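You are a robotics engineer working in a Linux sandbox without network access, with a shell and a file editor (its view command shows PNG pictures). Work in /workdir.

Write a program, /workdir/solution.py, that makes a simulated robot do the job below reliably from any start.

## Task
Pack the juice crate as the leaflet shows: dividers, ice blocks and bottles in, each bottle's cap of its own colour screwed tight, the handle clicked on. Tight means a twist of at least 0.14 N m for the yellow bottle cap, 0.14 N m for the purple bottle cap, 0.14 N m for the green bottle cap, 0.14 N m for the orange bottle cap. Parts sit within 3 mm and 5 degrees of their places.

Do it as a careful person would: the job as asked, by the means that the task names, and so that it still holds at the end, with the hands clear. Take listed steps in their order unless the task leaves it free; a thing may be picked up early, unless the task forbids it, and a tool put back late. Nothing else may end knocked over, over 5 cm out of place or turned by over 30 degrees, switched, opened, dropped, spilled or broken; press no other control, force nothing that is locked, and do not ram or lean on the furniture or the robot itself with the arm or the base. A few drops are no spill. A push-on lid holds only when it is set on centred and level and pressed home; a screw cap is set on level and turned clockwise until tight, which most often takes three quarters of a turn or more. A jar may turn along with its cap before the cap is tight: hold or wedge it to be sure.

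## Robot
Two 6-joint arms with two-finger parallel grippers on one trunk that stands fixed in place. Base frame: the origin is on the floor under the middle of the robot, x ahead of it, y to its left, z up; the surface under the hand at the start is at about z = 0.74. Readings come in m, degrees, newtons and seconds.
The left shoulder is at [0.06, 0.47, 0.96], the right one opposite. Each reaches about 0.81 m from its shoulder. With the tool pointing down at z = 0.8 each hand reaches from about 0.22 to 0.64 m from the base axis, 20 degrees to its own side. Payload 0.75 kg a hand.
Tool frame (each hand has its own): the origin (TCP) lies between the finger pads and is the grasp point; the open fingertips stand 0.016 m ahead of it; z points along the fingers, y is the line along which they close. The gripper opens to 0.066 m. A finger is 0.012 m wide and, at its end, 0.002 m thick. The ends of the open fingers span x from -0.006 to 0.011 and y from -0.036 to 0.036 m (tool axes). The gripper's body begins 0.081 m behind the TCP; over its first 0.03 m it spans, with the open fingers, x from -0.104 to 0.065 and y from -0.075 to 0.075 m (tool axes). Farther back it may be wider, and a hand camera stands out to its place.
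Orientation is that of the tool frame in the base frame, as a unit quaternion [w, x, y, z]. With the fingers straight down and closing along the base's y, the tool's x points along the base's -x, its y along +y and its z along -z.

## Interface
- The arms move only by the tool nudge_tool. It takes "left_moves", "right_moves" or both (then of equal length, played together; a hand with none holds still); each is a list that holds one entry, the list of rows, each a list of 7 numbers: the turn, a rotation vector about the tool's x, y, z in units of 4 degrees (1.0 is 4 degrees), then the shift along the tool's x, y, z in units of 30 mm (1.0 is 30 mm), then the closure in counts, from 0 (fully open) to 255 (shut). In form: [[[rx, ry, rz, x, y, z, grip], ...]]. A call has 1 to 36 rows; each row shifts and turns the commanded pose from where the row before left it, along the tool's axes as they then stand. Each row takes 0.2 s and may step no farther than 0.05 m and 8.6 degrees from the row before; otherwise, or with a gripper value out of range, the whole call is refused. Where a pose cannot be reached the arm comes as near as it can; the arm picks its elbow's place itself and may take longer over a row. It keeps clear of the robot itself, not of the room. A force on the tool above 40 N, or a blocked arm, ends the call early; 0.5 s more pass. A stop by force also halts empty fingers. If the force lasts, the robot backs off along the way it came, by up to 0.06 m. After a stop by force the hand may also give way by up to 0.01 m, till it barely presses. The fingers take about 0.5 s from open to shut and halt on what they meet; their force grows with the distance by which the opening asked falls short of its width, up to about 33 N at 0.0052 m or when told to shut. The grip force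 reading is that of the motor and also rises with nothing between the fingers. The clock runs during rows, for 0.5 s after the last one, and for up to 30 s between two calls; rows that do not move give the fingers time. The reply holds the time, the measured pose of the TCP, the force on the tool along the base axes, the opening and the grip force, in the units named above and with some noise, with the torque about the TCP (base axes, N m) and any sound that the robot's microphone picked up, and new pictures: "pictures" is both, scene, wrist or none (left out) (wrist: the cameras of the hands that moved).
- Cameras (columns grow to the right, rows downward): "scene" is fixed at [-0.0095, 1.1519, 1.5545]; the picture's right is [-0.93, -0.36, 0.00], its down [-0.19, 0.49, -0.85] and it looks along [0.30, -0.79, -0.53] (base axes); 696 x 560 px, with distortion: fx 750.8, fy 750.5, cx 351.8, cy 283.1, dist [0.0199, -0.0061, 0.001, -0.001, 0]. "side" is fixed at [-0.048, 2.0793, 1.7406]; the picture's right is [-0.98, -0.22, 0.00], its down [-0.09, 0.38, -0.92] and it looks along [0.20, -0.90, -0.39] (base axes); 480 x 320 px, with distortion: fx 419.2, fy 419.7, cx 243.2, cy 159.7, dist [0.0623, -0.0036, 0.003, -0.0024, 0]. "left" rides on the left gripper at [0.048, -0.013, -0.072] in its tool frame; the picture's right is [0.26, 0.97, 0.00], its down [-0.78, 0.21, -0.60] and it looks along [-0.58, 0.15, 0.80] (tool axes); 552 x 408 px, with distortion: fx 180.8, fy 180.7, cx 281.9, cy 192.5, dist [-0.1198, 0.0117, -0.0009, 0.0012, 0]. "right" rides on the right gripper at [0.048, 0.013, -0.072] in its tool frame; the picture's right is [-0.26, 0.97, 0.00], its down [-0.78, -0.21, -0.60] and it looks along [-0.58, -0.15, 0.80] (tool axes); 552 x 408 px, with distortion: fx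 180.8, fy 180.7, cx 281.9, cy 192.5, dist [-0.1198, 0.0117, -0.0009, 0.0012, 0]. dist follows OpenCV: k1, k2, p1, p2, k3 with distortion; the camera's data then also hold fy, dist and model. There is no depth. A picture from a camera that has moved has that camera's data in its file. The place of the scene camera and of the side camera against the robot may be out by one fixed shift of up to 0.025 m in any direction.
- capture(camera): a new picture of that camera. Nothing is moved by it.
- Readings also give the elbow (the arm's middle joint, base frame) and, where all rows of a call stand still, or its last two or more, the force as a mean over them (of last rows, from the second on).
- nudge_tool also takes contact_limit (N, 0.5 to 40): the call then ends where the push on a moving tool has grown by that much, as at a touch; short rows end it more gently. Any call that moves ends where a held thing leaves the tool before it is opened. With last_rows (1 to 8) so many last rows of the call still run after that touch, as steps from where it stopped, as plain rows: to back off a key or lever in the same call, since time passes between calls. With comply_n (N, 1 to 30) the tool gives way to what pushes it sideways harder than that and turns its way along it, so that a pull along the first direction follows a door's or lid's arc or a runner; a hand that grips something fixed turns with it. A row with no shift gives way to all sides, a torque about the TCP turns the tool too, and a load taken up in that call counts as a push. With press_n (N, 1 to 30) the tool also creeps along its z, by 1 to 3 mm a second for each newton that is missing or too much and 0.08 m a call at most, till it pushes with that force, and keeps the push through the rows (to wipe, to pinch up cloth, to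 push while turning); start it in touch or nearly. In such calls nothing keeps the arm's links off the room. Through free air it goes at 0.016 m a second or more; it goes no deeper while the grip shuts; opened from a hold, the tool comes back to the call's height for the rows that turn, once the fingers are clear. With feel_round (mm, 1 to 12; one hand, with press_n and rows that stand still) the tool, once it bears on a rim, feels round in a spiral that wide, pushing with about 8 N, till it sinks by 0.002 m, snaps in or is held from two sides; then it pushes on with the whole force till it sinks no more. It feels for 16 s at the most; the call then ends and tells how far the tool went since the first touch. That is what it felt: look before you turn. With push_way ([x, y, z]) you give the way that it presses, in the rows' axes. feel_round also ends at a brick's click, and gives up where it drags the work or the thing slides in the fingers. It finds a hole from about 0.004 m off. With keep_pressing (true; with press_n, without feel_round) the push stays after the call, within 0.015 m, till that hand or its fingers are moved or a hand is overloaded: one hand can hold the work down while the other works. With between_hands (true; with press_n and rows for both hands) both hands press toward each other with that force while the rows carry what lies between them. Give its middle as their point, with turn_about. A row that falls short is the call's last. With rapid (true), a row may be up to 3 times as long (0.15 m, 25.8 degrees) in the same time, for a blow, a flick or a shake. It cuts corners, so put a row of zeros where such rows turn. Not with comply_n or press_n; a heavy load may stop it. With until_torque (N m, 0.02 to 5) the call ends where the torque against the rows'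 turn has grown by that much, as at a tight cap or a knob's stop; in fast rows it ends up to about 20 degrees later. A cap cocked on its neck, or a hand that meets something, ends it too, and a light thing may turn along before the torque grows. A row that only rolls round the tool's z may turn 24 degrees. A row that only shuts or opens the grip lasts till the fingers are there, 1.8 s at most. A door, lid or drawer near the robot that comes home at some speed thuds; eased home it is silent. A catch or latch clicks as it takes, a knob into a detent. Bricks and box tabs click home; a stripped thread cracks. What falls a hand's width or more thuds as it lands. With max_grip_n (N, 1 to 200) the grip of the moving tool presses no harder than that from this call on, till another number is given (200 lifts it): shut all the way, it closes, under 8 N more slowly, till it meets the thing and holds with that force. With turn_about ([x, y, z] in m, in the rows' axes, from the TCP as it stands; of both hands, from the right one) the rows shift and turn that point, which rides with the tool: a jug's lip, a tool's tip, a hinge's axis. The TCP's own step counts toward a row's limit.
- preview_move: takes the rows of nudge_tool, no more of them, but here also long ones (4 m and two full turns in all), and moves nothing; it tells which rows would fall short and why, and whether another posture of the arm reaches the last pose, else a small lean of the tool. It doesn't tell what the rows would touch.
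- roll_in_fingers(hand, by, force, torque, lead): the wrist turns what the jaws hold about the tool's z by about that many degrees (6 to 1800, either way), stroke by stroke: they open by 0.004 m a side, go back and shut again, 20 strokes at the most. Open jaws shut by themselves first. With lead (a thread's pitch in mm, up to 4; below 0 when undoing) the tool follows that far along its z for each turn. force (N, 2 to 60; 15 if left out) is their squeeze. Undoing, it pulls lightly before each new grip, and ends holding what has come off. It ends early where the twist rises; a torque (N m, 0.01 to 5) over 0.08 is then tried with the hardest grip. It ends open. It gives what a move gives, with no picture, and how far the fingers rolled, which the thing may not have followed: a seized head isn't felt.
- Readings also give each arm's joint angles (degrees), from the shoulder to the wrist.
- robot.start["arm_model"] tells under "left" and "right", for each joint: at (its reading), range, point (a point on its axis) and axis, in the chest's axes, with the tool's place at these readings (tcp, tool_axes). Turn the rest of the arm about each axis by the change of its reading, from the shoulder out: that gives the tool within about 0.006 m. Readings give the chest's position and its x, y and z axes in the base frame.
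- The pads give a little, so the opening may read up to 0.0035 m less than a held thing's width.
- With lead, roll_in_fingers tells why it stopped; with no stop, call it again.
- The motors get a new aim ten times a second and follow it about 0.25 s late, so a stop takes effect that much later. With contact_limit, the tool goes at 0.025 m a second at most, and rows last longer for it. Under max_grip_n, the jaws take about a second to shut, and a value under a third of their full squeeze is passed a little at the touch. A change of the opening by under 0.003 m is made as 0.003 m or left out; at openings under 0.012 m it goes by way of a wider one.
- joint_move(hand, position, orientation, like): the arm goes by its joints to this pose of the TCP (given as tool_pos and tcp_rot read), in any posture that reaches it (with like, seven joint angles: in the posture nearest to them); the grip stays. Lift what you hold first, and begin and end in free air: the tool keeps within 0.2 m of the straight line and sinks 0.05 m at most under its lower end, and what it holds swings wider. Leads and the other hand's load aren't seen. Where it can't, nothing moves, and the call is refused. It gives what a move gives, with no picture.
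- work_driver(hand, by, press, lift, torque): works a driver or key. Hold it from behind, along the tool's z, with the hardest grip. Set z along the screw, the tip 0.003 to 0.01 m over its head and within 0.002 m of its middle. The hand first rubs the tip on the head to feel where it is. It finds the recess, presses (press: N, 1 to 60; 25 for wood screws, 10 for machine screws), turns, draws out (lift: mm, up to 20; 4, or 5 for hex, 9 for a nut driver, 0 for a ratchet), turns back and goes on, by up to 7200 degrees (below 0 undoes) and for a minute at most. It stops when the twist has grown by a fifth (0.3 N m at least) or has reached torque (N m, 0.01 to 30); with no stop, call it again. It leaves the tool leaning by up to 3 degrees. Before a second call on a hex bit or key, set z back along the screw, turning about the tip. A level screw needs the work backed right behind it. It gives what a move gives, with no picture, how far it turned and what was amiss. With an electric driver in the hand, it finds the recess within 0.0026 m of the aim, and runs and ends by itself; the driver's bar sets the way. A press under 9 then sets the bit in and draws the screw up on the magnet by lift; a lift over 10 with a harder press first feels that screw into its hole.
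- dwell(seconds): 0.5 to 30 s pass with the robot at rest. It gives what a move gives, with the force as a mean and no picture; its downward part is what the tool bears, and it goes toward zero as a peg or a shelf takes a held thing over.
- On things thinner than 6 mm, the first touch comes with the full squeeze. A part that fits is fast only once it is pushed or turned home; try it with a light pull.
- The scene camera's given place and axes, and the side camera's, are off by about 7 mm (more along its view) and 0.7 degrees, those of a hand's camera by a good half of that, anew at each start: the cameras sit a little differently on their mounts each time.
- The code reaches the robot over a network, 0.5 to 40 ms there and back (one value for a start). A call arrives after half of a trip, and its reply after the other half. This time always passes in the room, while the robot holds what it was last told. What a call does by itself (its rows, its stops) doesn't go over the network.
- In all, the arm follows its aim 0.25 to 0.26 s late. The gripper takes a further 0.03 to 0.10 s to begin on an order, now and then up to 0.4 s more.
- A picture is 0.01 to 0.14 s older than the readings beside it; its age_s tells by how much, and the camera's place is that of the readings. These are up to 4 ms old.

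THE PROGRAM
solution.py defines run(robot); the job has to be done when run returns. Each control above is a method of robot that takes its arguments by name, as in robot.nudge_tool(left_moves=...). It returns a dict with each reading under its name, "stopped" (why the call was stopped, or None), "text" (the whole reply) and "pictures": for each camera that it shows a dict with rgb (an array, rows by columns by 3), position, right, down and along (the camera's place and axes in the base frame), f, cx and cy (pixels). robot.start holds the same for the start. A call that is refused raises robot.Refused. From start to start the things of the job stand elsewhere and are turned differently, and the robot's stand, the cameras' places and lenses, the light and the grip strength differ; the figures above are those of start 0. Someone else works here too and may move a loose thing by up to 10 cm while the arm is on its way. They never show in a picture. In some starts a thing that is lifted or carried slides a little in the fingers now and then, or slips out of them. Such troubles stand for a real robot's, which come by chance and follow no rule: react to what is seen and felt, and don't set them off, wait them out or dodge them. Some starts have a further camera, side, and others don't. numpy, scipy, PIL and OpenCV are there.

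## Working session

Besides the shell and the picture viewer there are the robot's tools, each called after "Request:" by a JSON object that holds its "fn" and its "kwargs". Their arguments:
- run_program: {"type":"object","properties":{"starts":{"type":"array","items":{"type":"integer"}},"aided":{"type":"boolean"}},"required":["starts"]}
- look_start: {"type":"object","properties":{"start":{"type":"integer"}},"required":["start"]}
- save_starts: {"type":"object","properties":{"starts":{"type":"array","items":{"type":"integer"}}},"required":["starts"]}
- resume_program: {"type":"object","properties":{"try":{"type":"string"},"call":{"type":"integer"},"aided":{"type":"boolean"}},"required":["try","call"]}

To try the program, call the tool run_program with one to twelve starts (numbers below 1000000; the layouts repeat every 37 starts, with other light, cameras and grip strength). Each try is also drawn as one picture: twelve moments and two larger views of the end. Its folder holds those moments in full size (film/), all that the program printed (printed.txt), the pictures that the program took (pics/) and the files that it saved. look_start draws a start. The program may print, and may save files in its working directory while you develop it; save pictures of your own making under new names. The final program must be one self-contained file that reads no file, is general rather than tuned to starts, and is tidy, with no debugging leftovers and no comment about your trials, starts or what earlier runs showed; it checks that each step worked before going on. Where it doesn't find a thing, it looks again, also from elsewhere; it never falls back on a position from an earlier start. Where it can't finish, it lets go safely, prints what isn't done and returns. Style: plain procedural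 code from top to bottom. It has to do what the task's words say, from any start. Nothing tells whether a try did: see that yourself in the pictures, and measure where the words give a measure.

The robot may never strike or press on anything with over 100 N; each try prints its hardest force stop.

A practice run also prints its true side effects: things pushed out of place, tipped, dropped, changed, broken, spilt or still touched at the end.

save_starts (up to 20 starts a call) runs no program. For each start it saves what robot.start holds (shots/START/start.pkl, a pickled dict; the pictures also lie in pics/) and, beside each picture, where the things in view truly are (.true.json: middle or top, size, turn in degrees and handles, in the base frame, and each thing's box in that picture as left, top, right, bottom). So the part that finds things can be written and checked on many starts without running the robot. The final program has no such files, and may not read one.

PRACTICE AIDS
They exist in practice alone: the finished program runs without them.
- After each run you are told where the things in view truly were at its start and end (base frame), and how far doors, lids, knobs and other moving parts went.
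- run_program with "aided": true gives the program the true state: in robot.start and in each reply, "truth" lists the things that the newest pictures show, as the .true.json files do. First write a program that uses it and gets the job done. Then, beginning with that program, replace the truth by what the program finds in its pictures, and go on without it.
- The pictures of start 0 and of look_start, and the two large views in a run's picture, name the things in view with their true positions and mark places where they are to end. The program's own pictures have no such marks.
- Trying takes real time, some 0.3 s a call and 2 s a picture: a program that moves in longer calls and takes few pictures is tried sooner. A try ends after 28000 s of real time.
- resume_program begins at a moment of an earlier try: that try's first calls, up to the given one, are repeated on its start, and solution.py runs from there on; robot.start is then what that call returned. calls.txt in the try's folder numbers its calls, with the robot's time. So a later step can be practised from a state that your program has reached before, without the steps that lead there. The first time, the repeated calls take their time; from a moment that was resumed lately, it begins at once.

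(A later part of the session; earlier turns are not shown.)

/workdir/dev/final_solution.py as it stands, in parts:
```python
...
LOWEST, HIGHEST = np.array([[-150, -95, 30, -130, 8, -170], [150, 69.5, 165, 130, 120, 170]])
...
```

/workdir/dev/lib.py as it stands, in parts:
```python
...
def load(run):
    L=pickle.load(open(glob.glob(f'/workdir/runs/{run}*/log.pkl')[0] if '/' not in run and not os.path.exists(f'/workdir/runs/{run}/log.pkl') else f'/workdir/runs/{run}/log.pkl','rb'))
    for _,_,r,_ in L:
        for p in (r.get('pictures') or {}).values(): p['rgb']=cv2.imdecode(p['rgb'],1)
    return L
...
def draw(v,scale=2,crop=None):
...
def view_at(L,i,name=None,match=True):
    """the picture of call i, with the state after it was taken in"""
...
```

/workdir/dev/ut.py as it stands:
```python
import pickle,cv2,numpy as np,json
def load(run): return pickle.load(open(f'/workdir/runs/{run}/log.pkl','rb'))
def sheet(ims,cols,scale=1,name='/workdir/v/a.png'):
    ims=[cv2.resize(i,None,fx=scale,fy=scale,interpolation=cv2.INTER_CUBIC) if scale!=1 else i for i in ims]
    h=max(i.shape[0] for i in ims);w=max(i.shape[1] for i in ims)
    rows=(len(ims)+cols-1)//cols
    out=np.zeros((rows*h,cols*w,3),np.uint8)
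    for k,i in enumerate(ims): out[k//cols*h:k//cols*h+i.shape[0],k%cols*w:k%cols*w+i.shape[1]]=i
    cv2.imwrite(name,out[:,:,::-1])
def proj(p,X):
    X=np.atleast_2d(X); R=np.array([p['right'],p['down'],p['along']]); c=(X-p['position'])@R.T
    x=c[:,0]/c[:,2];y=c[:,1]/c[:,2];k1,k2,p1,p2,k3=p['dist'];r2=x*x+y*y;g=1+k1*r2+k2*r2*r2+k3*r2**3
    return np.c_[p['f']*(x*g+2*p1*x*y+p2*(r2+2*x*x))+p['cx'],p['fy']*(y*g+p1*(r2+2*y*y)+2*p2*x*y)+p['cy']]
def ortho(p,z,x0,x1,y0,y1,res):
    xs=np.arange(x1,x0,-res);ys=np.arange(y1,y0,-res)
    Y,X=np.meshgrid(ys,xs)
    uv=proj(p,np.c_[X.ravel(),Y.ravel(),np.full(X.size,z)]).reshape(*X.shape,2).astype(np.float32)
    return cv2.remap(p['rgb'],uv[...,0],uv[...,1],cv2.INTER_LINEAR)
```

```bash
cd /workdir/runs; grep -B4 -A3 "stopped on its way" 035_start90/notes.txt | cut -c1-200; grep -B4 -A3 "do not come round" 035_start89/notes.txt | cut -c1-160;  grep -B7 -A3 "cannot be made out" 035_start94/notes.txt | cut -c1-160; cd ../dev; cat src/30_arms.py | sed -n 75,187p
```

```text
193 419s down [1.6 -1.4 0.4]
197 423s grip 31.3 [-0.5 0.2 -1.7]
198 424s lifted 0.808 34.1 [1.3 -0.1 -0.1 0.4 2.3 0.7]
199 428s stopped in row 15 (right hand): the arm was blocked; the commanded pose is now the measured one
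199 428s TROUBLE the right arm was stopped on its way
202 436s put down purple bottle [1.1 2.6 -0.4] 0.659
204 439s plan purple bottle ('right', np.float64(1.5), 30, [])
205 442s reach purple bottle right support 0.747 36.6 off 0.0465 0.988
95 221s STEP put the first ice block in
95 221s plan first ice block ('right', np.float64(3.3), 30, [])
97 233s reach first ice block right support 0.98 70.9 off 0.847 0.396
102 238s down [-3.2 0.9 -3.6]
105 241s TROUBLE the fingers do not come round the first ice block
106 243s plan first ice block ('left', np.float64(3.6), 45, [])
108 256s reach first ice block left support 0.95 53 off 1.48 0.244
111 261s down [3.6 -0.4 0.6]
432 1071s line up 1.48 [0.1 -0.0 0.4 -0.1 1.7 32.0] 0.914 0.559
438 1077s line up 0.217 [-0.1 0.1 0.2 -0.1 0.3 14.6] 0.797 0.507
439 1080s lowered [-0.20 -0.12 -0.10 -0.20 -0.23 0.16] [0.50 0.30 0.90] True 0.795
442 1084s SET ON [0.01 -0.00 -0.00 -0.01 0.01 0.03] 0.13
443 1086s reach orange cap right support 0.158 19 off 0.522 0.166
444 1088s reach orange cap right support 0.15 20 off 0.933 0.143
445 1089s reach orange cap right support 0.144 20.8 off 0.898 0.13
446 1091s TROUBLE the orange cap cannot be made out
447 1095s found orange cap [359.3 -51.6 861.4] orange bottle 0.931 0.816 was [359.2 -51.7]
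448 1098s reach orange cap right support 0.646 20.1 off 1.9 0.0893
451 1103s down [1.4 1.3 1.2]
    return tools


def true_tool(hand, joints):
    return true_tools(hand, joints, [hand['errors']])[0]


def error_slopes(hand):
    """How the true tool pose changes with each of the arm's errors."""
    tools = true_tools(hand, hand['joints'], hand['errors'] + 1e-5 * np.eye(len(hand['errors'])))
    changes = inverse(hand['pose']) @ np.array(tools)
    return np.c_[rotvec(changes[:, :3, :3]), changes[:, :3, 3]].T / 1e-5


def read_tool(hand, reply):
    w, x, y, z = reply[hand['name'] + '_tcp_rot']
    return pose(reply[hand['name'] + '_tool_pos'], Rotation.from_quat([x, y, z, w]).as_matrix())


def drift(hand, before):
    """Forget an arm's passing error by as much as it has moved."""
    stays = np.exp(-np.linalg.norm(hand['joints'] - before) / 40)
    passing = slice(hand['columns'].stop - 6, hand['columns'].stop)
    hand['errors'][-6:] *= stays
    WORLD['covariance'][passing] *= stays
    WORLD['covariance'][:, passing] *= stays
    WORLD['covariance'][passing, passing] += (1 - stays ** 2) * PASSING
    refresh()


def take_in(reply):
    """Note the readings of a reply."""
    WORLD['snapped'] |= 'snap' in reply.get('heard', '')
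    for hand in HANDS.values():
        before, hand['joints'] = hand['joints'], arm_joints(hand, read_tool(hand, reply))
        hand['width'] = reply[hand['name'] + '_width']
        drift(hand, before)
    return reply


def nudge(hand, steps, picture=False, **options):
    """Play steps, which are twists in the tool's frame, with the grip as it is asked for."""
    closure = float(np.clip(255 * (1 - hand['opening'] / OPENING), 0, 255))
    rows = []
    for step in steps:
        count = 1 + int(max(np.linalg.norm(step[3:]) / 0.048, np.degrees(np.linalg.norm(step[:3])) / 8.4))
        for part in range(count):
            shift = twisted(step * part / count)[:3, :3].T @ step[3:]
            rows.append([*(np.degrees(step[:3]) / 4 / count).tolist(), *(shift / 0.03 / count).tolist(), closure])
    while True:
        now, rows = rows[:36], rows[36:]
        shots = dict(pictures='wrist') if picture and not rows else {}
        reply = take_in(WORLD['robot'].nudge_tool(**{hand['name'] + '_moves': [now]}, **shots, **options))
        if reply['stopped'] or not rows:
            return reply


def rest(rows):
    return [np.zeros(6)] * rows


def follow(hand, tools, picture=False, pause=0, touching=False, **options):
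    """Take the tool through true poses. Each joint's aim leads it by its friction, so that it keeps to the way.
    While the tool is touching something, what it falls short by is a push, which the next call takes back."""
    goals = arm_joints(hand, np.array(tools))
    last = goals[-1].copy()
    for _ in range(3):
        last += wrap(goals[-1] - arm_joints(hand, true_tool(hand, last)))
    first = wrap(hand['joints'] - arm_joints(hand, hand['pose']))
    goals += first + np.linspace(0, 1, len(goals) + 1)[1:, None] * (last - goals[-1] - first)
    joints, lead, steps = hand['joints'], hand['lead'], []
    aim = joint_frames(hand, joints + SAG + lead)[-1]
    for goal in goals:
        lead = np.clip(lead + 4 * (goal - joints), -PLAY, PLAY)
        joints, before, aim = goal, aim, joint_frames(hand, goal + SAG + lead)[-1]
        steps.append(twist_of(inverse(before) @ aim))
    reply = nudge(hand, steps + rest(pause), picture, **options)
    lead = 0 * lead if reply['stopped'] else lead + joints - hand['joints']
    hand['lead'] = lead if touching else np.clip(lead, -PLAY, PLAY)
    return reply


def line(start, end, stride=0.03, spins=0):
    """Poses along a straight line. They turn about the vertical the short way, or with whole spins more."""
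    change = end[:3, :3] @ start[:3, :3].T
    yaw = np.degrees(np.arctan2(change[1, 0] - change[0, 1], change[0, 0] + change[1, 1]))
    lean = np.degrees(rotvec(turn(UP, -yaw) @ change))
    yaw += 360 * spins
    way = end[:3, 3] - start[:3, 3]
    count = 1 + int(max(np.linalg.norm(way) / stride, np.hypot(yaw, np.linalg.norm(lean)) / 7))
    return [pose(start[:3, 3] + share * way, turn(UP, share * yaw) @ turn(lean, share) @ start[:3, :3])
            for share in np.arange(1, count + 1) / count]


def settle(hand, goal, tolerance=0.001, tries=4):
    """Trim the tool onto a pose that it is close to."""
    for _ in range(tries):
        distance, angle = apart(hand['pose'], goal)
        if distance < tolerance and angle < tolerance * 500:
            break
        follow(hand, line(hand['pose'], goal, 0.01), pause=1)


def roll(hand, **options):
    reply = take_in(WORLD['robot'].roll_in_fingers(hand=hand['name'], force=20, **options))
    hand['lead'] = np.zeros(6)
    return reply


def set_grip(hand, opening, picture=False):
    hand['opening'] = opening
    return nudge(hand, rest(2), picture)
```

```bash
cd /workdir/dev; python - <<'E'
from lib import *
L=load('035_start90')
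for i in (198,199,200): r=L[i][2];print(i,r['right_joint angles'],r['right_tool_pos'],r['right_force'],r['right_elbow'],r['left_tool_pos'],len(L[i][1]['right_moves'][0]))
F=[f for f in pickle.load(open('../runs/035_start90/follows.pkl','rb')) if f['call']==199][0];print(F['start'],F['goals'][::2],F['end'],sep='\n');print(LOWEST,HIGHEST)
print(L[199][2]['text'][:600])
L=load('035_start89')
for i in range(100,106): r=L[i][2];print(i,r['right_joint angles'],r['right_tool_pos'],r['right_force'],r['right_elbow'],r['right_width'])
E
python - <<'E'
import sys;sys.path.insert(0,'/workdir/dev')
from lib import *
ims=[]
for run,i,c in (('035_start94',442,(150,40,400,290)),('035_start94',444,(150,40,400,290)),('035_start94',448,(150,40,400,290)),('035_start89',98,(150,40,400,290))):
    L=load(run);v=view_at(L,i);v['rgb']=v['rgb']*1.4;ims.append(draw(v,1.3,c))
sheet(ims,4)
E
```

```text
198 [33.7, 59.7, 0.0, 41.5, -1.6, 29.0, 1.1] [0.6737, -0.0634, 0.8736] [1.7, 0.7, -4.7] [0.3001, -0.3091, 1.0601] [0.2971, 0.4227, 1.0377] 4
199 [4.2, 46.1, 0.0, 69.5, 55.1, 55.1, -91.4] [0.6393, -0.2932, 0.8617] [-3.6, 0.7, -1.8] [0.317, -0.4512, 1.1248] [0.2971, 0.4226, 1.0377] 29
200 [4.3, 43.6, 0.0, 67.3, 52.0, 58.1, -85.6] [0.64, -0.2925, 0.8938] [1.2, -0.2, -4.2] [0.309, -0.4509, 1.1362] [0.2971, 0.4227, 1.0377] 5
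[33.01 59.3  41.7  -0.79 30.09  0.86]
[[  33.01   58.38   40.81   -0.75   31.91    0.81]
 [  27.82   52.33   52.69   16.97   27.5   -22.09]
 [  22.46   48.82   59.55   34.39   29.02  -45.34]
 [  17.13   46.62   63.82   45.96   34.12  -63.09]
 [  11.99   44.76   66.45   51.6    41.19  -74.95]
 [   7.12   42.49   67.92   53.26   49.45  -82.52]
 [   2.57   41.37   70.03   54.55   56.57  -90.56]
 [  -1.71   40.15   72.37   54.52   63.42  -97.77]
 [  -4.75   38.45   73.97   53.51   68.92 -101.99]
 [  -6.72   36.32   74.26   52.21   73.58 -103.29]
 [  -9.61   33.82   75.13   50.54   79.84 -106.27]
 [ -13.37   32.09   78.21   48.31   85.71 -113.07]
 [ -16.14   31.9    81.4    46.09   88.46 -119.68]
 [ -17.06   33.92   83.72   45.29   86.94 -124.25]]
[  3.32  46.04  69.37  55.97  56.55 -92.11]
[-150.  -95.   30. -130.    8. -170.] [150.   69.5 165.  130.  120.  170. ]
t: 428.1
left_tool_pos: [0.2971, 0.4226, 1.0377]
left_tcp_rot: [0.084, 0.159, 0.984, 0.006]
left_force: [-0.1, -0.3, -0.1]
left_torque: [0.01, 0.0, 0.02]
left_width: 0.0556
left_finger_force: 0.2
left_joint angles: [12.3, -28.6, 0.0, 121.9, -1.3, 77.2, -5.8]
left_elbow: [-0.0291, 0.4888, 1.252]
right_tool_pos: [0.6393, -0.2932, 0.8617]
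right_tcp_rot: [0.328, -0.497, 0.767, 0.24]
right_force: [-3.6, 0.7, -1.8]
right_torque: [0.03, 0.0, 0.04]
right_width: 0.0313
right_finger_force: 33.3
right_joint angles: [4.2, 46.1, 0.0, 69.5, 55.1, 55.1, -91.4]
right_elbow: [0.317, -0.4512, 1.1248]
right join
100 [42.5, 53.3, 0.0, 51.0, -4.1, 44.7, 9.6] [0.5609, -0.0254, 0.8464] [-2.3, -1.6, -0.9] [0.264, -0.2841, 1.0921] 0.065
101 [42.5, 53.8, 0.0, 49.5, -4.3, 44.9, 9.6] [0.5647, -0.022, 0.8505] [-4.3, -3.2, -0.4] [0.2649, -0.2831, 1.0891] 0.065
102 [42.5, 54.5, 0.0, 50.7, -4.1, 42.8, 9.5] [0.5638, -0.0223, 0.8373] [0.2, 0.7, 1.4] [0.266, -0.282, 1.086] 0.065
103 [42.5, 55.3, 0.0, 49.9, -5.1, 43.5, 10.4] [0.5651, -0.0239, 0.8329] [-4.4, -4.1, 0.0] [0.2668, -0.281, 1.0818] 0.065
104 [42.6, 55.3, 0.0, 50.4, -4.6, 43.0, 10.0] [0.563, -0.0223, 0.8298] [4.0, 3.7, -0.7] [0.267, -0.2797, 1.0819] 0.065
105 [42.5, 55.0, 0.0, 51.7, -4.4, 42.6, 9.4] [0.5609, -0.0257, 0.8262] [4.4, 4.6, -0.8] [0.2659, -0.281, 1.083] 0.065
```

View /workdir/v/a.png

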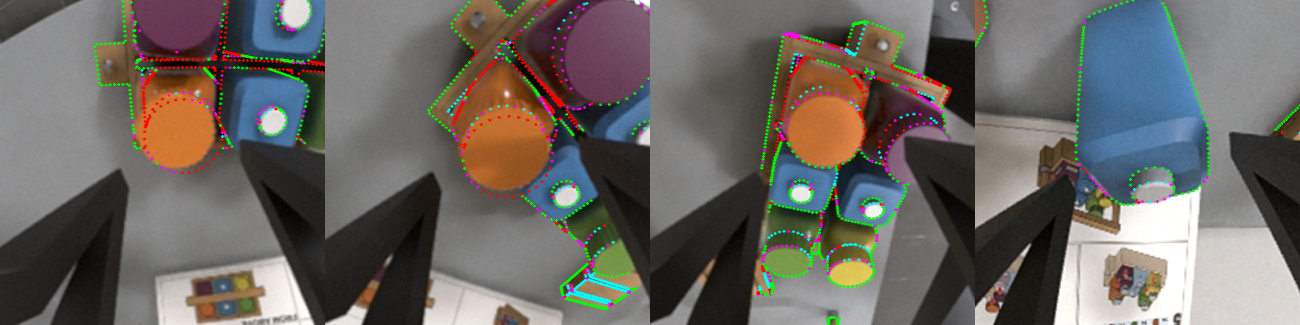

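```bash
cd /workdir/runs; grep -H SLIPPED */notes.txt | awk '{ $2=""; print }' | sed 's#/notes.txt:# #' | grep -E "^0(1[5-9]|2|3)" | while read r c rest; do n=$(echo $rest | sed 's/SLIPPED //; s/ \[.*//'); f=$(awk -v c=$c '$1>=c' $r/notes.txt | grep -m1 "found $n" | sed 's/.*\] \(None\|crate\|rack\|[a-z]* bottle\) /\1 /; s/ was.*//'); echo "$r $n -> $f"; done; ls -d 0[123]*_start* | wc -l
```

```text
015_start4 orange bottle -> 247 513s found orange bottle [547.8 -139.5]
015_start9 second ice block -> 103 232s found second ice block [318.3 395.5]
015_start9 purple bottle -> 176 393s found purple bottle [363.8 -141.3]
015_start9 purple bottle -> 188 412s found purple bottle [356.6 -147.4]
016_start3 orange bottle -> 225 468s found orange bottle [392.3 -127.4]
016_start3 handle -> 503 1228s found handle [490.8 441.4]
016_start5 first ice block -> 
017_start11 second ice block -> None 0.999
017_start11 purple bottle -> None 0.609
017_start16 second ice block -> 
019_start10 yellow bottle -> None 1.03 0
020_start11 purple cap -> None 0.958 0
020_start18 second ice block -> None 0.961 0
020_start19 second ice block -> None 0.9 0
020_start19 first ice block -> None 0.974 0
020_start19 second ice block -> None 0.982 0
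020_start5 first ice block -> None 0.975 0
020_start5 yellow bottle -> None 0.998 0
020_start5 yellow bottle -> None 0.984 8.54e-07
021_start45 yellow bottle -> None 0.949 0
021_start46 second short divider -> crate 0.903 0
021_start46 first ice block -> None 0.975 0
021_start46 purple bottle -> None 0.897 8.54e-07
021_start49 second short divider -> None 0.882 0
021_start50 second ice block -> None 0.985 0
021_start50 second ice block -> None 0.98 0
021_start50 purple bottle -> None 0.918 0
021_start50 orange bottle -> None 0.983 0
022_start47 yellow bottle -> None 0.962 0
028_start31 yellow bottle -> None 0.898 0
028_start31 purple bottle -> None 0.867 0
028_start31 handle -> None 0.981 0
030_start5 purple cap -> purple bottle 1.03 0
031_start28 first ice block -> None 1.13 85.1
033_start4 first ice block -> None 1.05 1.71e-06
035_start88 purple bottle -> None 0.968 0
035_start89 handle -> None 0.982 0
035_start94 orange bottle -> None 0.959 0
035_start94 orange bottle -> None 0.907 0
101
```

```bash
cd /workdir/dev; cp -r src src_bak7; python final.py; cp final_solution.py ../solution.py; md5sum ../solution.py; grep -nE "note\(|checkpoint|pickle|open\(|truth|traceback|print\(|#.*(start |trial|run )" ../solution.py | head; python -m py_compile ../solution.py; sed -n '/^def run/,$p' ../solution.py
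```

```text
unused top ['run'] lines 2342
undefined set()
5385a053eb29c9c2d58bbccd39b9acf8  ../solution.py
2257:# ---------------------------------------------------------------- from start to end
2341:        print('Stopped, as %s. Not done: %s.' % (trouble, ', '.join(step[0] for step in steps)))
def run(robot):
    set_up(robot)
    steps = [('put the %s in' % thing['name'], pack, thing) for thing in THINGS.values()
             if thing['kind'] in ('short', 'long', 'ice', 'bottle')]
    steps.insert(3, ('push the rack back', return_rack, THINGS['rack']))
    steps += [('screw the %s cap tight' % colour, close_bottle, colour) for colour in JUICES]
    steps += [('set the %s bottle straight' % colour, check_bottle, colour) for colour in JUICES]
    steps.append(('click the handle on', click_on, THINGS['handle']))
    try:
        survey()
        while steps:
            persist(*steps[0][1:])
            steps.pop(0)
    except Exception as trouble:
        print('Stopped, as %s. Not done: %s.' % (trouble, ', '.join(step[0] for step in steps)))
    withdraw()
```

Request:
{"fn": "run_program", "kwargs": {"starts": [32,33,34,35,36,102,105,111,114,116]}}

```text
start 32: the program ran to its end; ended at 1526 s after 607 calls; force stops 0; side effects: none; picture: runs/036_start32/film.png
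truly, at the start (base frame, m): juice crate middle [0.551, -0.098, 0.78], turned -93.0 degrees; short divider middle [0.516, 0.286, 0.775], turned -76.0 degrees; short divider middle [0.557, 0.296, 0.775], turned -76.0 degrees; long divider middle [0.598, 0.306, 0.775], turned -76.0 degrees; ice block middle [0.388, 0.14, 0.792], turned 90.0 degrees; ice block middle [0.306, 0.243, 0.792], turned -178.0 degrees; lemon juice bottle middle [0.564, -0.349, 0.8], turned -80.0 degrees; beetroot juice bottle middle [0.308, -0.069, 0.8], turned -172.0 degrees; apple juice bottle middle [0.735, -0.252, 0.8], turned 109.0 degrees; carrot juice bottle middle [0.412, -0.256, 0.8], turned -18.0 degrees; yellow bottle cap middle [0.435, -0.031, 0.748], turned 36.0 degrees; purple bottle cap middle [0.418, -0.451, 0.748], turned -76.0 degrees; green bottle cap middle [0.29, 0.338, 0.748], turned -107.0 degrees; orange bottle cap middle [0.422, -0.342, 0.748], turned 151.0 degrees; carrying handle middle [0.554, 0.452, 0.804], turned -17.0 degrees; divider rack middle [0.557, 0.296, 0.751], turned -76.0 degrees
truly, at the end (base frame, m): juice crate middle [0.352, 0.009, 0.78], turned -110.0 degrees; short divider middle [0.362, 0.035, 0.777], turned -20.0 degrees; short divider middle [0.343, -0.017, 0.777], turned -20.0 degrees; long divider middle [0.353, 0.009, 0.777], turned -110.0 degrees; ice block middle [0.326, 0.019, 0.8], turned 161.0 degrees; ice block middle [0.38, -0.001, 0.8], turned 161.0 degrees; lemon juice bottle middle [0.36, -0.052, 0.808], turned -19.0 degrees; beetroot juice bottle middle [0.4, 0.052, 0.808], turned 162.0 degrees; apple juice bottle middle [0.305, -0.034, 0.808], turned 71.0 degrees; carrot juice bottle middle [0.346, 0.071, 0.808],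 turned -21.0 degrees; yellow bottle cap middle [0.36, -0.052, 0.863], turned -4.0 degrees; purple bottle cap middle [0.4, 0.053, 0.863], turned -93.0 degrees; green bottle cap middle [0.305, -0.034, 0.863], turned -60.0 degrees; orange bottle cap middle [0.346, 0.071, 0.863], turned 105.0 degrees; carrying handle middle [0.352, 0.009, 0.87], turned -110.0 degrees; divider rack middle [0.558, 0.296, 0.751], turned -76.0 degrees

start 33: the program ran to its end; ended at 1378 s after 534 calls; force stops 0; side effects: none; picture: runs/036_start33/film.png
truly, at the start (base frame, m): juice crate middle [0.514, -0.05, 0.78], turned -89.0 degrees; short divider middle [0.455, 0.153, 0.775], turned -75.0 degrees; short divider middle [0.496, 0.164, 0.775], turned -75.0 degrees; long divider middle [0.536, 0.175, 0.775], turned -75.0 degrees; ice block middle [0.355, 0.088, 0.792], turned -155.0 degrees; ice block middle [0.307, 0.315, 0.792], turned -114.0 degrees; lemon juice bottle middle [0.374, -0.498, 0.8], turned -34.0 degrees; beetroot juice bottle middle [0.605, -0.381, 0.8], turned 164.0 degrees; apple juice bottle middle [0.506, -0.289, 0.8], turned 178.0 degrees; carrot juice bottle middle [0.339, -0.267, 0.8], turned 119.0 degrees; yellow bottle cap middle [0.322, 0.179, 0.748], turned -57.0 degrees; purple bottle cap middle [0.417, -0.248, 0.748], turned 147.0 degrees; green bottle cap middle [0.405, -0.046, 0.748], turned -114.0 degrees; orange bottle cap middle [0.52, -0.45, 0.748], turned 168.0 degrees; carrying handle middle [0.497, 0.332, 0.804], turned 9.0 degrees; divider rack middle [0.496, 0.164, 0.751], turned -75.0 degrees
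truly, at the end (base frame, m): juice crate middle [0.354, 0.002, 0.78], turned -116.0 degrees; short divider middle [0.366, 0.027, 0.777], turned -26.0 degrees; short divider middle [0.342, -0.024, 0.777], turned -26.0 degrees; long divider middle [0.355, 0.001, 0.777], turned -116.0 degrees; ice block middle [0.327, 0.014, 0.8], turned -25.0 degrees; ice block middle [0.381, -0.011, 0.8], turned -115.0 degrees; lemon juice bottle middle [0.357, -0.062, 0.808], turned -25.0 degrees; beetroot juice bottle middle [0.405, 0.041, 0.808], turned 153.0 degrees; apple juice bottle middle [0.303, -0.037, 0.808], turned -116.0 degrees; carrot juice bottle middle [0.354, 0.065, 0.808], turned 156.0 degrees; yellow bottle cap middle [0.357, -0.062, 0.863], turned -15.0 degrees; purple bottle cap middle [0.405, 0.041, 0.864], turned 109.0 degrees; green bottle cap middle [0.303, -0.037, 0.863], turned -86.0 degrees; orange bottle cap middle [0.354, 0.065, 0.863], turned -72.0 degrees; carrying handle middle [0.354, 0.002, 0.87], turned -115.0 degrees; divider rack middle [0.495, 0.164, 0.751], turned -75.0 degrees

start 34: the program ran to its end; ended at 1397 s after 564 calls; force stops 0; side effects: none; picture: runs/036_start34/film.png
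truly, at the start (base frame, m): juice crate middle [0.535, -0.098, 0.78], turned 83.0 degrees; short divider middle [0.43, 0.234, 0.775], turned -105.0 degrees; short divider middle [0.47, 0.224, 0.775], turned -105.0 degrees; long divider middle [0.511, 0.213, 0.775], turned -105.0 degrees; ice block middle [0.324, 0.005, 0.792], turned 89.0 degrees; ice block middle [0.292, 0.317, 0.792], turned -178.0 degrees; lemon juice bottle middle [0.498, -0.426, 0.8], turned 82.0 degrees; beetroot juice bottle middle [0.287, -0.315, 0.8], turned 0.0 degrees; apple juice bottle middle [0.324, -0.16, 0.8], turned -120.0 degrees; carrot juice bottle middle [0.667, -0.316, 0.8], turned -160.0 degrees; yellow bottle cap middle [0.32, 0.192, 0.748], turned -148.0 degrees; purple bottle cap middle [0.36, -0.289, 0.748], turned -73.0 degrees; green bottle cap middle [0.247, 0.016, 0.748], turned 160.0 degrees; orange bottle cap middle [0.408, 0.06, 0.748], turned 142.0 degrees; carrying handle middle [0.532, 0.413, 0.804], turned 0.0 degrees; divider rack middle [0.47, 0.224, 0.751], turned -105.0 degrees
truly, at the end (base frame, m): juice crate middle [0.363, 0.006, 0.78], turned 65.0 degrees; short divider middle [0.375, 0.031, 0.777], turned -25.0 degrees; short divider middle [0.351, -0.019, 0.777], turned -25.0 degrees; long divider middle [0.363, 0.006, 0.777], turned -115.0 degrees; ice block middle [0.337, 0.018, 0.8], turned 155.0 degrees; ice block middle [0.39, -0.007, 0.8], turned -115.0 degrees; lemon juice bottle middle [0.361, 0.069, 0.808], turned 155.0 degrees; beetroot juice bottle middle [0.315, -0.034, 0.808], turned -114.0 degrees; apple juice bottle middle [0.415, 0.045, 0.808], turned 154.0 degrees; carrot juice bottle middle [0.365, -0.057, 0.808], turned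 -117.0 degrees; yellow bottle cap middle [0.361, 0.069, 0.863], turned 71.0 degrees; purple bottle cap middle [0.315, -0.034, 0.863], turned -34.0 degrees; green bottle cap middle [0.415, 0.045, 0.863], turned 49.0 degrees; orange bottle cap middle [0.365, -0.057, 0.863], turned -118.0 degrees; carrying handle middle [0.363, 0.006, 0.87], turned -115.0 degrees; divider rack middle [0.473, 0.223, 0.751], turned -104.0 degrees

start 35: the program ran to its end; ended at 1224 s after 462 calls; force stops 0; side effects: none; picture: runs/036_start35/film.png
truly, at the start (base frame, m): juice crate middle [0.455, 0.009, 0.78], turned -100.0 degrees; short divider middle [0.551, 0.312, 0.775], turned -99.0 degrees; short divider middle [0.592, 0.306, 0.775], turned -99.0 degrees; long divider middle [0.634, 0.299, 0.775], turned -99.0 degrees; ice block middle [0.627, 0.149, 0.792], turned -157.0 degrees; ice block middle [0.391, 0.243, 0.792], turned 92.0 degrees; lemon juice bottle middle [0.415, -0.199, 0.8], turned 128.0 degrees; beetroot juice bottle middle [0.705, -0.253, 0.8], turned -85.0 degrees; apple juice bottle middle [0.353, -0.405, 0.8], turned -45.0 degrees; carrot juice bottle middle [0.593, -0.387, 0.8], turned 127.0 degrees; yellow bottle cap middle [0.316, -0.212, 0.748], turned -5.0 degrees; purple bottle cap middle [0.318, 0.129, 0.748], turned 162.0 degrees; green bottle cap middle [0.518, 0.196, 0.748], turned 37.0 degrees; orange bottle cap middle [0.519, -0.183, 0.748], turned -63.0 degrees; carrying handle middle [0.401, 0.415, 0.804], turned 11.0 degrees; divider rack middle [0.592, 0.306, 0.751], turned -99.0 degrees
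truly, at the end (base frame, m): juice crate middle [0.361, 0.008, 0.78], turned -110.0 degrees; short divider middle [0.37, 0.034, 0.777], turned 160.0 degrees; short divider middle [0.351, -0.018, 0.777], turned -20.0 degrees; long divider middle [0.36, 0.008, 0.777], turned -110.0 degrees; ice block middle [0.388, -0.002, 0.8], turned -109.0 degrees; ice block middle [0.335, 0.017, 0.8], turned 70.0 degrees; lemon juice bottle middle [0.352, 0.071, 0.808], turned 160.0 degrees; beetroot juice bottle middle [0.313, -0.037, 0.808], turned -113.0 degrees; apple juice bottle middle [0.407, 0.052, 0.808], turned 70.0 degrees; carrot juice bottle middle [0.367, -0.056, 0.808], turned 157.0 degrees; yellow bottle cap middle [0.352, 0.071, 0.863], turned -79.0 degrees; purple bottle cap middle [0.313, -0.037, 0.863], turned 23.0 degrees; green bottle cap middle [0.407, 0.052, 0.863], turned 141.0 degrees; orange bottle cap middle [0.367, -0.056, 0.863], turned -49.0 degrees; carrying handle middle [0.36, 0.008, 0.87], turned -110.0 degrees; divider rack middle [0.59, 0.306, 0.751], turned -99.0 degrees

start 36: the program ran to its end; ended at 392 s after 150 calls; force stops 0; side effects: none; picture: runs/036_start36/film.png
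truly, at the start (base frame, m): juice crate middle [0.473, 0.034, 0.78], turned 16.0 degrees; short divider middle [0.439, 0.245, 0.775], turned -86.0 degrees; short divider middle [0.48, 0.248, 0.775], turned -86.0 degrees; long divider middle [0.522, 0.251, 0.775], turned -86.0 degrees; ice block middle [0.324, 0.192, 0.792], turned 48.0 degrees; ice block middle [0.353, 0.312, 0.792], turned -42.0 degrees; lemon juice bottle middle [0.437, -0.304, 0.8], turned 85.0 degrees; beetroot juice bottle middle [0.621, -0.281, 0.8], turned 50.0 degrees; apple juice bottle middle [0.522, -0.331, 0.8], turned -85.0 degrees; carrot juice bottle middle [0.355, -0.374, 0.8], turned 161.0 degrees; yellow bottle cap middle [0.239, 0.214, 0.748], turned -147.0 degrees; purple bottle cap middle [0.324, -0.162, 0.748], turned -8.0 degrees; green bottle cap middle [0.487, -0.104, 0.748], turned 99.0 degrees; orange bottle cap middle [0.277, -0.019, 0.748], turned 68.0 degrees; carrying handle middle [0.444, 0.415, 0.804], turned 3.0 degrees; divider rack middle [0.48, 0.248, 0.751], turned -86.0 degrees
truly, at the end (base frame, m): juice crate middle [0.354, 0.009, 0.78], turned 75.0 degrees; short divider middle [0.361, 0.036, 0.777], turned -15.0 degrees; short divider middle [0.347, -0.018, 0.777], turned -15.0 degrees; long divider middle [0.354, 0.009, 0.777], turned -105.0 degrees; ice block middle [0.288, 0.195, 0.763], turned 8.0 degrees; ice block middle [0.326, 0.017, 0.8], turned 165.0 degrees; lemon juice bottle middle [0.437, -0.304, 0.8], turned 85.0 degrees; beetroot juice bottle middle [0.621, -0.281, 0.8], turned 50.0 degrees; apple juice bottle middle [0.522, -0.331, 0.8], turned -85.0 degrees; carrot juice bottle middle [0.355, -0.374, 0.8], turned 161.0 degrees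; yellow bottle cap middle [0.239, 0.214, 0.748], turned -147.0 degrees; purple bottle cap middle [0.379, -0.212, 0.748], turned -7.0 degrees; green bottle cap middle [0.487, -0.104, 0.748], turned 99.0 degrees; orange bottle cap middle [0.286, -0.275, 0.748], turned 71.0 degrees; carrying handle middle [0.444, 0.415, 0.804], turned 3.0 degrees; divider rack middle [0.477, 0.249, 0.751], turned -86.0 degrees
Stopped, as there is no way to set the yellow cap aside. Not done: put the second ice block in, put the green bottle in, put the yellow bottle in, put the purple bottle in, put the orange bottle in, screw the green cap tight, screw the yellow cap tight, screw the purple cap tight, screw the orange cap tight, set the green bottle straight, set the yellow bottle straight, set the purple bottle straight, set the orange bottle straight, click the handle on.

start 102: the program ran to its end; ended at 1369 s after 532 calls; force stops 0; side effects: none; picture: runs/036_start102/film.png
truly, at the start (base frame, m): juice crate middle [0.509, 0.019, 0.78], turned -93.0 degrees; short divider middle [0.545, 0.292, 0.775], turned -75.0 degrees; short divider middle [0.586, 0.303, 0.775], turned -75.0 degrees; long divider middle [0.626, 0.313, 0.775], turned -75.0 degrees; ice block middle [0.307, 0.076, 0.792], turned -5.0 degrees; ice block middle [0.466, 0.223, 0.792], turned -108.0 degrees; lemon juice bottle middle [0.413, -0.34, 0.8], turned 58.0 degrees; beetroot juice bottle middle [0.627, -0.031, 0.8], turned -101.0 degrees; apple juice bottle middle [0.504, -0.394, 0.8], turned -149.0 degrees; carrot juice bottle middle [0.351, -0.206, 0.8], turned -7.0 degrees; yellow bottle cap middle [0.39, -0.11, 0.748], turned -35.0 degrees; purple bottle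 cap middle [0.485, -0.186, 0.748], turned 77.0 degrees; green bottle cap middle [0.341, 0.275, 0.748], turned 172.0 degrees; orange bottle cap middle [0.371, 0.151, 0.748], turned -152.0 degrees; carrying handle middle [0.445, 0.462, 0.804], turned 36.0 degrees; divider rack middle [0.586, 0.303, 0.751], turned -75.0 degrees
truly, at the end (base frame, m): juice crate middle [0.347, 0.016, 0.78], turned -125.0 degrees; short divider middle [0.363, 0.039, 0.777], turned -34.0 degrees; short divider middle [0.332, -0.007, 0.777], turned -35.0 degrees; long divider middle [0.347, 0.016, 0.777], turned -125.0 degrees; ice block middle [0.324, 0.031, 0.8], turned -35.0 degrees; ice block middle [0.373, 0.0, 0.8], turned -126.0 degrees; lemon juice bottle middle [0.357, 0.077, 0.808], turned 146.0 degrees; beetroot juice bottle middle [0.29, -0.016, 0.808], turned -33.0 degrees; apple juice bottle middle [0.404, 0.047, 0.808], turned 145.0 degrees; carrot juice bottle middle [0.34, -0.047, 0.808], turned -38.0 degrees; yellow bottle cap middle [0.357, 0.077, 0.863], turned 56.0 degrees; purple bottle cap middle [0.29, -0.016, 0.863], turned 168.0 degrees; green bottle cap middle [0.404, 0.047, 0.863], turned 127.0 degrees; orange bottle cap middle [0.34, -0.047, 0.863], turned -95.0 degrees; carrying handle middle [0.347, 0.016, 0.87], turned -125.0 degrees; divider rack middle [0.584, 0.303, 0.751], turned -75.0 degrees

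start 105: the program ran to its end; ended at 1392 s after 562 calls; force stops 0; side effects: none; picture: runs/036_start105/film.png
truly, at the start (base frame, m): juice crate middle [0.45, -0.06, 0.78], turned -95.0 degrees; short divider middle [0.399, 0.181, 0.775], turned -101.0 degrees; short divider middle [0.44, 0.173, 0.775], turned -101.0 degrees; long divider middle [0.481, 0.165, 0.775], turned -101.0 degrees; ice block middle [0.328, -0.096, 0.792], turned -20.0 degrees; ice block middle [0.476, 0.41, 0.792], turned 138.0 degrees; lemon juice bottle middle [0.508, -0.3, 0.8], turned -36.0 degrees; beetroot juice bottle middle [0.357, -0.341, 0.8], turned -105.0 degrees; apple juice bottle middle [0.58, -0.178, 0.8], turned 2.0 degrees; carrot juice bottle middle [0.428, -0.489, 0.8], turned -118.0 degrees; yellow bottle cap middle [0.224, -0.2, 0.748], turned 27.0 degrees; purple bottle cap middle [0.519, -0.395, 0.748], turned 130.0 degrees; green bottle cap middle [0.297, -0.005, 0.748], turned -76.0 degrees; orange bottle cap middle [0.341, -0.237, 0.748], turned 127.0 degrees; carrying handle middle [0.465, 0.318, 0.804], turned -10.0 degrees; divider rack middle [0.44, 0.173, 0.751], turned -101.0 degrees
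truly, at the end (base frame, m): juice crate middle [0.314, 0.004, 0.78], turned -103.0 degrees; short divider middle [0.32, 0.031, 0.777], turned -13.0 degrees; short divider middle [0.307, -0.023, 0.777], turned -13.0 degrees; long divider middle [0.313, 0.004, 0.777], turned -103.0 degrees; ice block middle [0.286, 0.009, 0.8], turned 167.0 degrees; ice block middle [0.342, -0.002, 0.8], turned 166.0 degrees; lemon juice bottle middle [0.299, 0.065, 0.808], turned -13.0 degrees; beetroot juice bottle middle [0.271, -0.044, 0.808], turned 77.0 degrees; apple juice bottle middle [0.356, 0.054, 0.808], turned -12.0 degrees; carrot juice bottle middle [0.328, -0.057, 0.808], turned 165.0 degrees; yellow bottle cap middle [0.299, 0.065, 0.863], turned -103.0 degrees; purple bottle cap middle [0.271, -0.044, 0.863], turned 1.0 degrees; green bottle cap middle [0.356, 0.054, 0.863], turned 6.0 degrees; orange bottle cap middle [0.328, -0.057, 0.863], turned 120.0 degrees; carrying handle middle [0.314, 0.004, 0.87], turned -103.0 degrees; divider rack middle [0.439, 0.173, 0.751], turned -101.0 degrees

start 111: the program ran to its end; ended at 1372 s after 499 calls; force stops 0; side effects: none; picture: runs/036_start111/film.png
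truly, at the start (base frame, m): juice crate middle [0.516, -0.005, 0.78], turned -179.0 degrees; short divider middle [0.463, 0.234, 0.775], turned -105.0 degrees; short divider middle [0.504, 0.223, 0.775], turned -105.0 degrees; long divider middle [0.544, 0.212, 0.775], turned -105.0 degrees; ice block middle [0.533, 0.524, 0.792], turned -147.0 degrees; ice block middle [0.309, 0.421, 0.792], turned 22.0 degrees; lemon juice bottle middle [0.515, -0.182, 0.8], turned 7.0 degrees; beetroot juice bottle middle [0.403, -0.351, 0.8], turned -16.0 degrees; apple juice bottle middle [0.592, -0.407, 0.8], turned -127.0 degrees; carrot juice bottle middle [0.33, -0.298, 0.8], turned -168.0 degrees; yellow bottle cap middle [0.319, -0.062, 0.748], turned 84.0 degrees; purple bottle cap middle [0.399, -0.191, 0.748], turned 66.0 degrees; green bottle cap middle [0.359, 0.22, 0.748], turned -174.0 degrees; orange bottle cap middle [0.479, -0.404, 0.748], turned 169.0 degrees; carrying handle middle [0.566, 0.362, 0.804], turned -7.0 degrees; divider rack middle [0.504, 0.223, 0.751], turned -105.0 degrees
truly, at the end (base frame, m): juice crate middle [0.353, 0.014, 0.78], turned -116.0 degrees; short divider middle [0.365, 0.04, 0.777], turned -26.0 degrees; short divider middle [0.34, -0.011, 0.777], turned -26.0 degrees; long divider middle [0.353, 0.014, 0.777], turned -116.0 degrees; ice block middle [0.327, 0.027, 0.8], turned 64.0 degrees; ice block middle [0.38, 0.001, 0.8], turned 64.0 degrees; lemon juice bottle middle [0.353, -0.049, 0.808], turned -26.0 degrees; beetroot juice bottle middle [0.404, 0.053, 0.808], turned 63.0 degrees; apple juice bottle middle [0.302, -0.024, 0.808], turned -117.0 degrees; carrot juice bottle middle [0.354, 0.078, 0.808],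 turned -115.0 degrees; yellow bottle cap middle [0.353, -0.049, 0.863], turned -87.0 degrees; purple bottle cap middle [0.404, 0.053, 0.863], turned -19.0 degrees; green bottle cap middle [0.302, -0.024, 0.863], turned 44.0 degrees; orange bottle cap middle [0.354, 0.078, 0.863], turned 149.0 degrees; carrying handle middle [0.353, 0.014, 0.87], turned -116.0 degrees; divider rack middle [0.5, 0.224, 0.751], turned -105.0 degrees

start 114: the program ran to its end; ended at 1465 s after 579 calls; force stops 1, the hardest at 43 N; side effects: none; picture: runs/036_start114/film.png
truly, at the start (base frame, m): juice crate middle [0.533, 0.014, 0.78], turned -87.0 degrees; short divider middle [0.492, 0.303, 0.775], turned -92.0 degrees; short divider middle [0.534, 0.302, 0.775], turned -92.0 degrees; long divider middle [0.576, 0.3, 0.775], turned -92.0 degrees; ice block middle [0.302, 0.105, 0.792], turned 174.0 degrees; ice block middle [0.424, 0.199, 0.792], turned 71.0 degrees; lemon juice bottle middle [0.496, -0.352, 0.8], turned -81.0 degrees; beetroot juice bottle middle [0.536, -0.173, 0.8], turned 1.0 degrees; apple juice bottle middle [0.341, -0.03, 0.8], turned -108.0 degrees; carrot juice bottle middle [0.473, -0.467, 0.8], turned -118.0 degrees; yellow bottle cap middle [0.511, 0.176, 0.748], turned -13.0 degrees; purple bottle cap middle [0.405, 0.042, 0.748], turned 84.0 degrees; green bottle cap middle [0.377, 0.111, 0.748], turned -142.0 degrees; orange bottle cap middle [0.353, -0.374, 0.748], turned 154.0 degrees; carrying handle middle [0.437, 0.475, 0.804], turned 15.0 degrees; divider rack middle [0.534, 0.302, 0.751], turned -92.0 degrees
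truly, at the end (base frame, m): juice crate middle [0.348, 0.007, 0.78], turned -107.0 degrees; short divider middle [0.356, 0.033, 0.777], turned -17.0 degrees; short divider middle [0.34, -0.02, 0.777], turned -17.0 degrees; long divider middle [0.348, 0.007, 0.777], turned -107.0 degrees; ice block middle [0.322, 0.015, 0.8], turned 164.0 degrees; ice block middle [0.376, -0.002, 0.8], turned 73.0 degrees; lemon juice bottle middle [0.338, 0.068, 0.808], turned -17.0 degrees; beetroot juice bottle middle [0.304, -0.04, 0.808], turned -21.0 degrees; apple juice bottle middle [0.392, 0.054, 0.808], turned -17.0 degrees; carrot juice bottle middle [0.358, -0.058, 0.808], turned -108.0 degrees; yellow bottle cap middle [0.338, 0.068, 0.863], turned 143.0 degrees; purple bottle cap middle [0.304, -0.04, 0.863], turned -53.0 degrees; green bottle cap middle [0.392, 0.054, 0.863], turned -125.0 degrees; orange bottle cap middle [0.358, -0.058, 0.863], turned -63.0 degrees; carrying handle middle [0.348, 0.007, 0.87], turned -107.0 degrees; divider rack middle [0.53, 0.302, 0.751], turned -92.0 degrees

start 116: the program ran to its end; ended at 1320 s after 518 calls; force stops 0; side effects: none; picture: runs/036_start116/film.png
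truly, at the start (base frame, m): juice crate middle [0.57, -0.009, 0.78], turned 104.0 degrees; short divider middle [0.485, 0.259, 0.775], turned -107.0 degrees; short divider middle [0.525, 0.247, 0.775], turned -107.0 degrees; long divider middle [0.566, 0.235, 0.775], turned -107.0 degrees; ice block middle [0.408, -0.015, 0.792], turned -155.0 degrees; ice block middle [0.334, 0.329, 0.792], turned 116.0 degrees; lemon juice bottle middle [0.408, -0.434, 0.8], turned 130.0 degrees; beetroot juice bottle middle [0.359, -0.303, 0.8], turned 65.0 degrees; apple juice bottle middle [0.503, -0.349, 0.8], turned 6.0 degrees; carrot juice bottle middle [0.55, -0.18, 0.8], turned 102.0 degrees; yellow bottle cap middle [0.278, 0.062, 0.748], turned -97.0 degrees; purple bottle cap middle [0.425, -0.221, 0.748], turned -23.0 degrees; green bottle cap middle [0.358, -0.165, 0.748], turned 80.0 degrees; orange bottle cap middle [0.414, 0.124, 0.748], turned -138.0 degrees; carrying handle middle [0.57, 0.459, 0.804], turned -34.0 degrees; divider rack middle [0.525, 0.247, 0.751], turned -107.0 degrees
truly, at the end (base frame, m): juice crate middle [0.335, 0.011, 0.78], turned 78.0 degrees; short divider middle [0.341, 0.038, 0.777], turned -12.0 degrees; short divider middle [0.329, -0.017, 0.777], turned -12.0 degrees; long divider middle [0.334, 0.011, 0.777], turned -102.0 degrees; ice block middle [0.308, 0.016, 0.8], turned 168.0 degrees; ice block middle [0.363, 0.004, 0.8], turned 168.0 degrees; lemon juice bottle middle [0.32, 0.072, 0.808], turned -102.0 degrees; beetroot juice bottle middle [0.295, -0.037, 0.808], turned -11.0 degrees; apple juice bottle middle [0.374, 0.061, 0.808], turned 80.0 degrees; carrot juice bottle middle [0.352, -0.049, 0.808],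 turned 78.0 degrees; yellow bottle cap middle [0.32, 0.072, 0.863], turned -135.0 degrees; purple bottle cap middle [0.295, -0.037, 0.863], turned -122.0 degrees; green bottle cap middle [0.374, 0.061, 0.863], turned 17.0 degrees; orange bottle cap middle [0.352, -0.049, 0.863], turned -84.0 degrees; carrying handle middle [0.335, 0.011, 0.87], turned -102.0 degrees; divider rack middle [0.524, 0.247, 0.751], turned -106.0 degrees
```

```bash
cd /workdir; md5sum solution.py dev/final_solution.py; wc solution.py; ls runs | tail -15; ls runs/036_start36; cat runs/036_start36/printed.txt; ls runs/036_start36/pics | wc -l
```

```text
5385a053eb29c9c2d58bbccd39b9acf8  solution.py
5385a053eb29c9c2d58bbccd39b9acf8  dev/final_solution.py
  2342  13739 112324 solution.py
035_start93
035_start94
035_start95
035_start96
035_start97
036_start102
036_start105
036_start111
036_start114
036_start116
036_start32
036_start33
036_start34
036_start35
036_start36
calls.txt
film
film.png
pics
printed.txt
solution.py
Stopped, as there is no way to set the yellow cap aside. Not done: put the second ice block in, put the green bottle in, put the yellow bottle in, put the purple bottle in, put the orange bottle in, screw the green cap tight, screw the yellow cap tight, screw the purple cap tight, screw the orange cap tight, set the green bottle straight, set the yellow bottle straight, set the purple bottle straight, set the orange bottle straight, click the handle on.
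160
```

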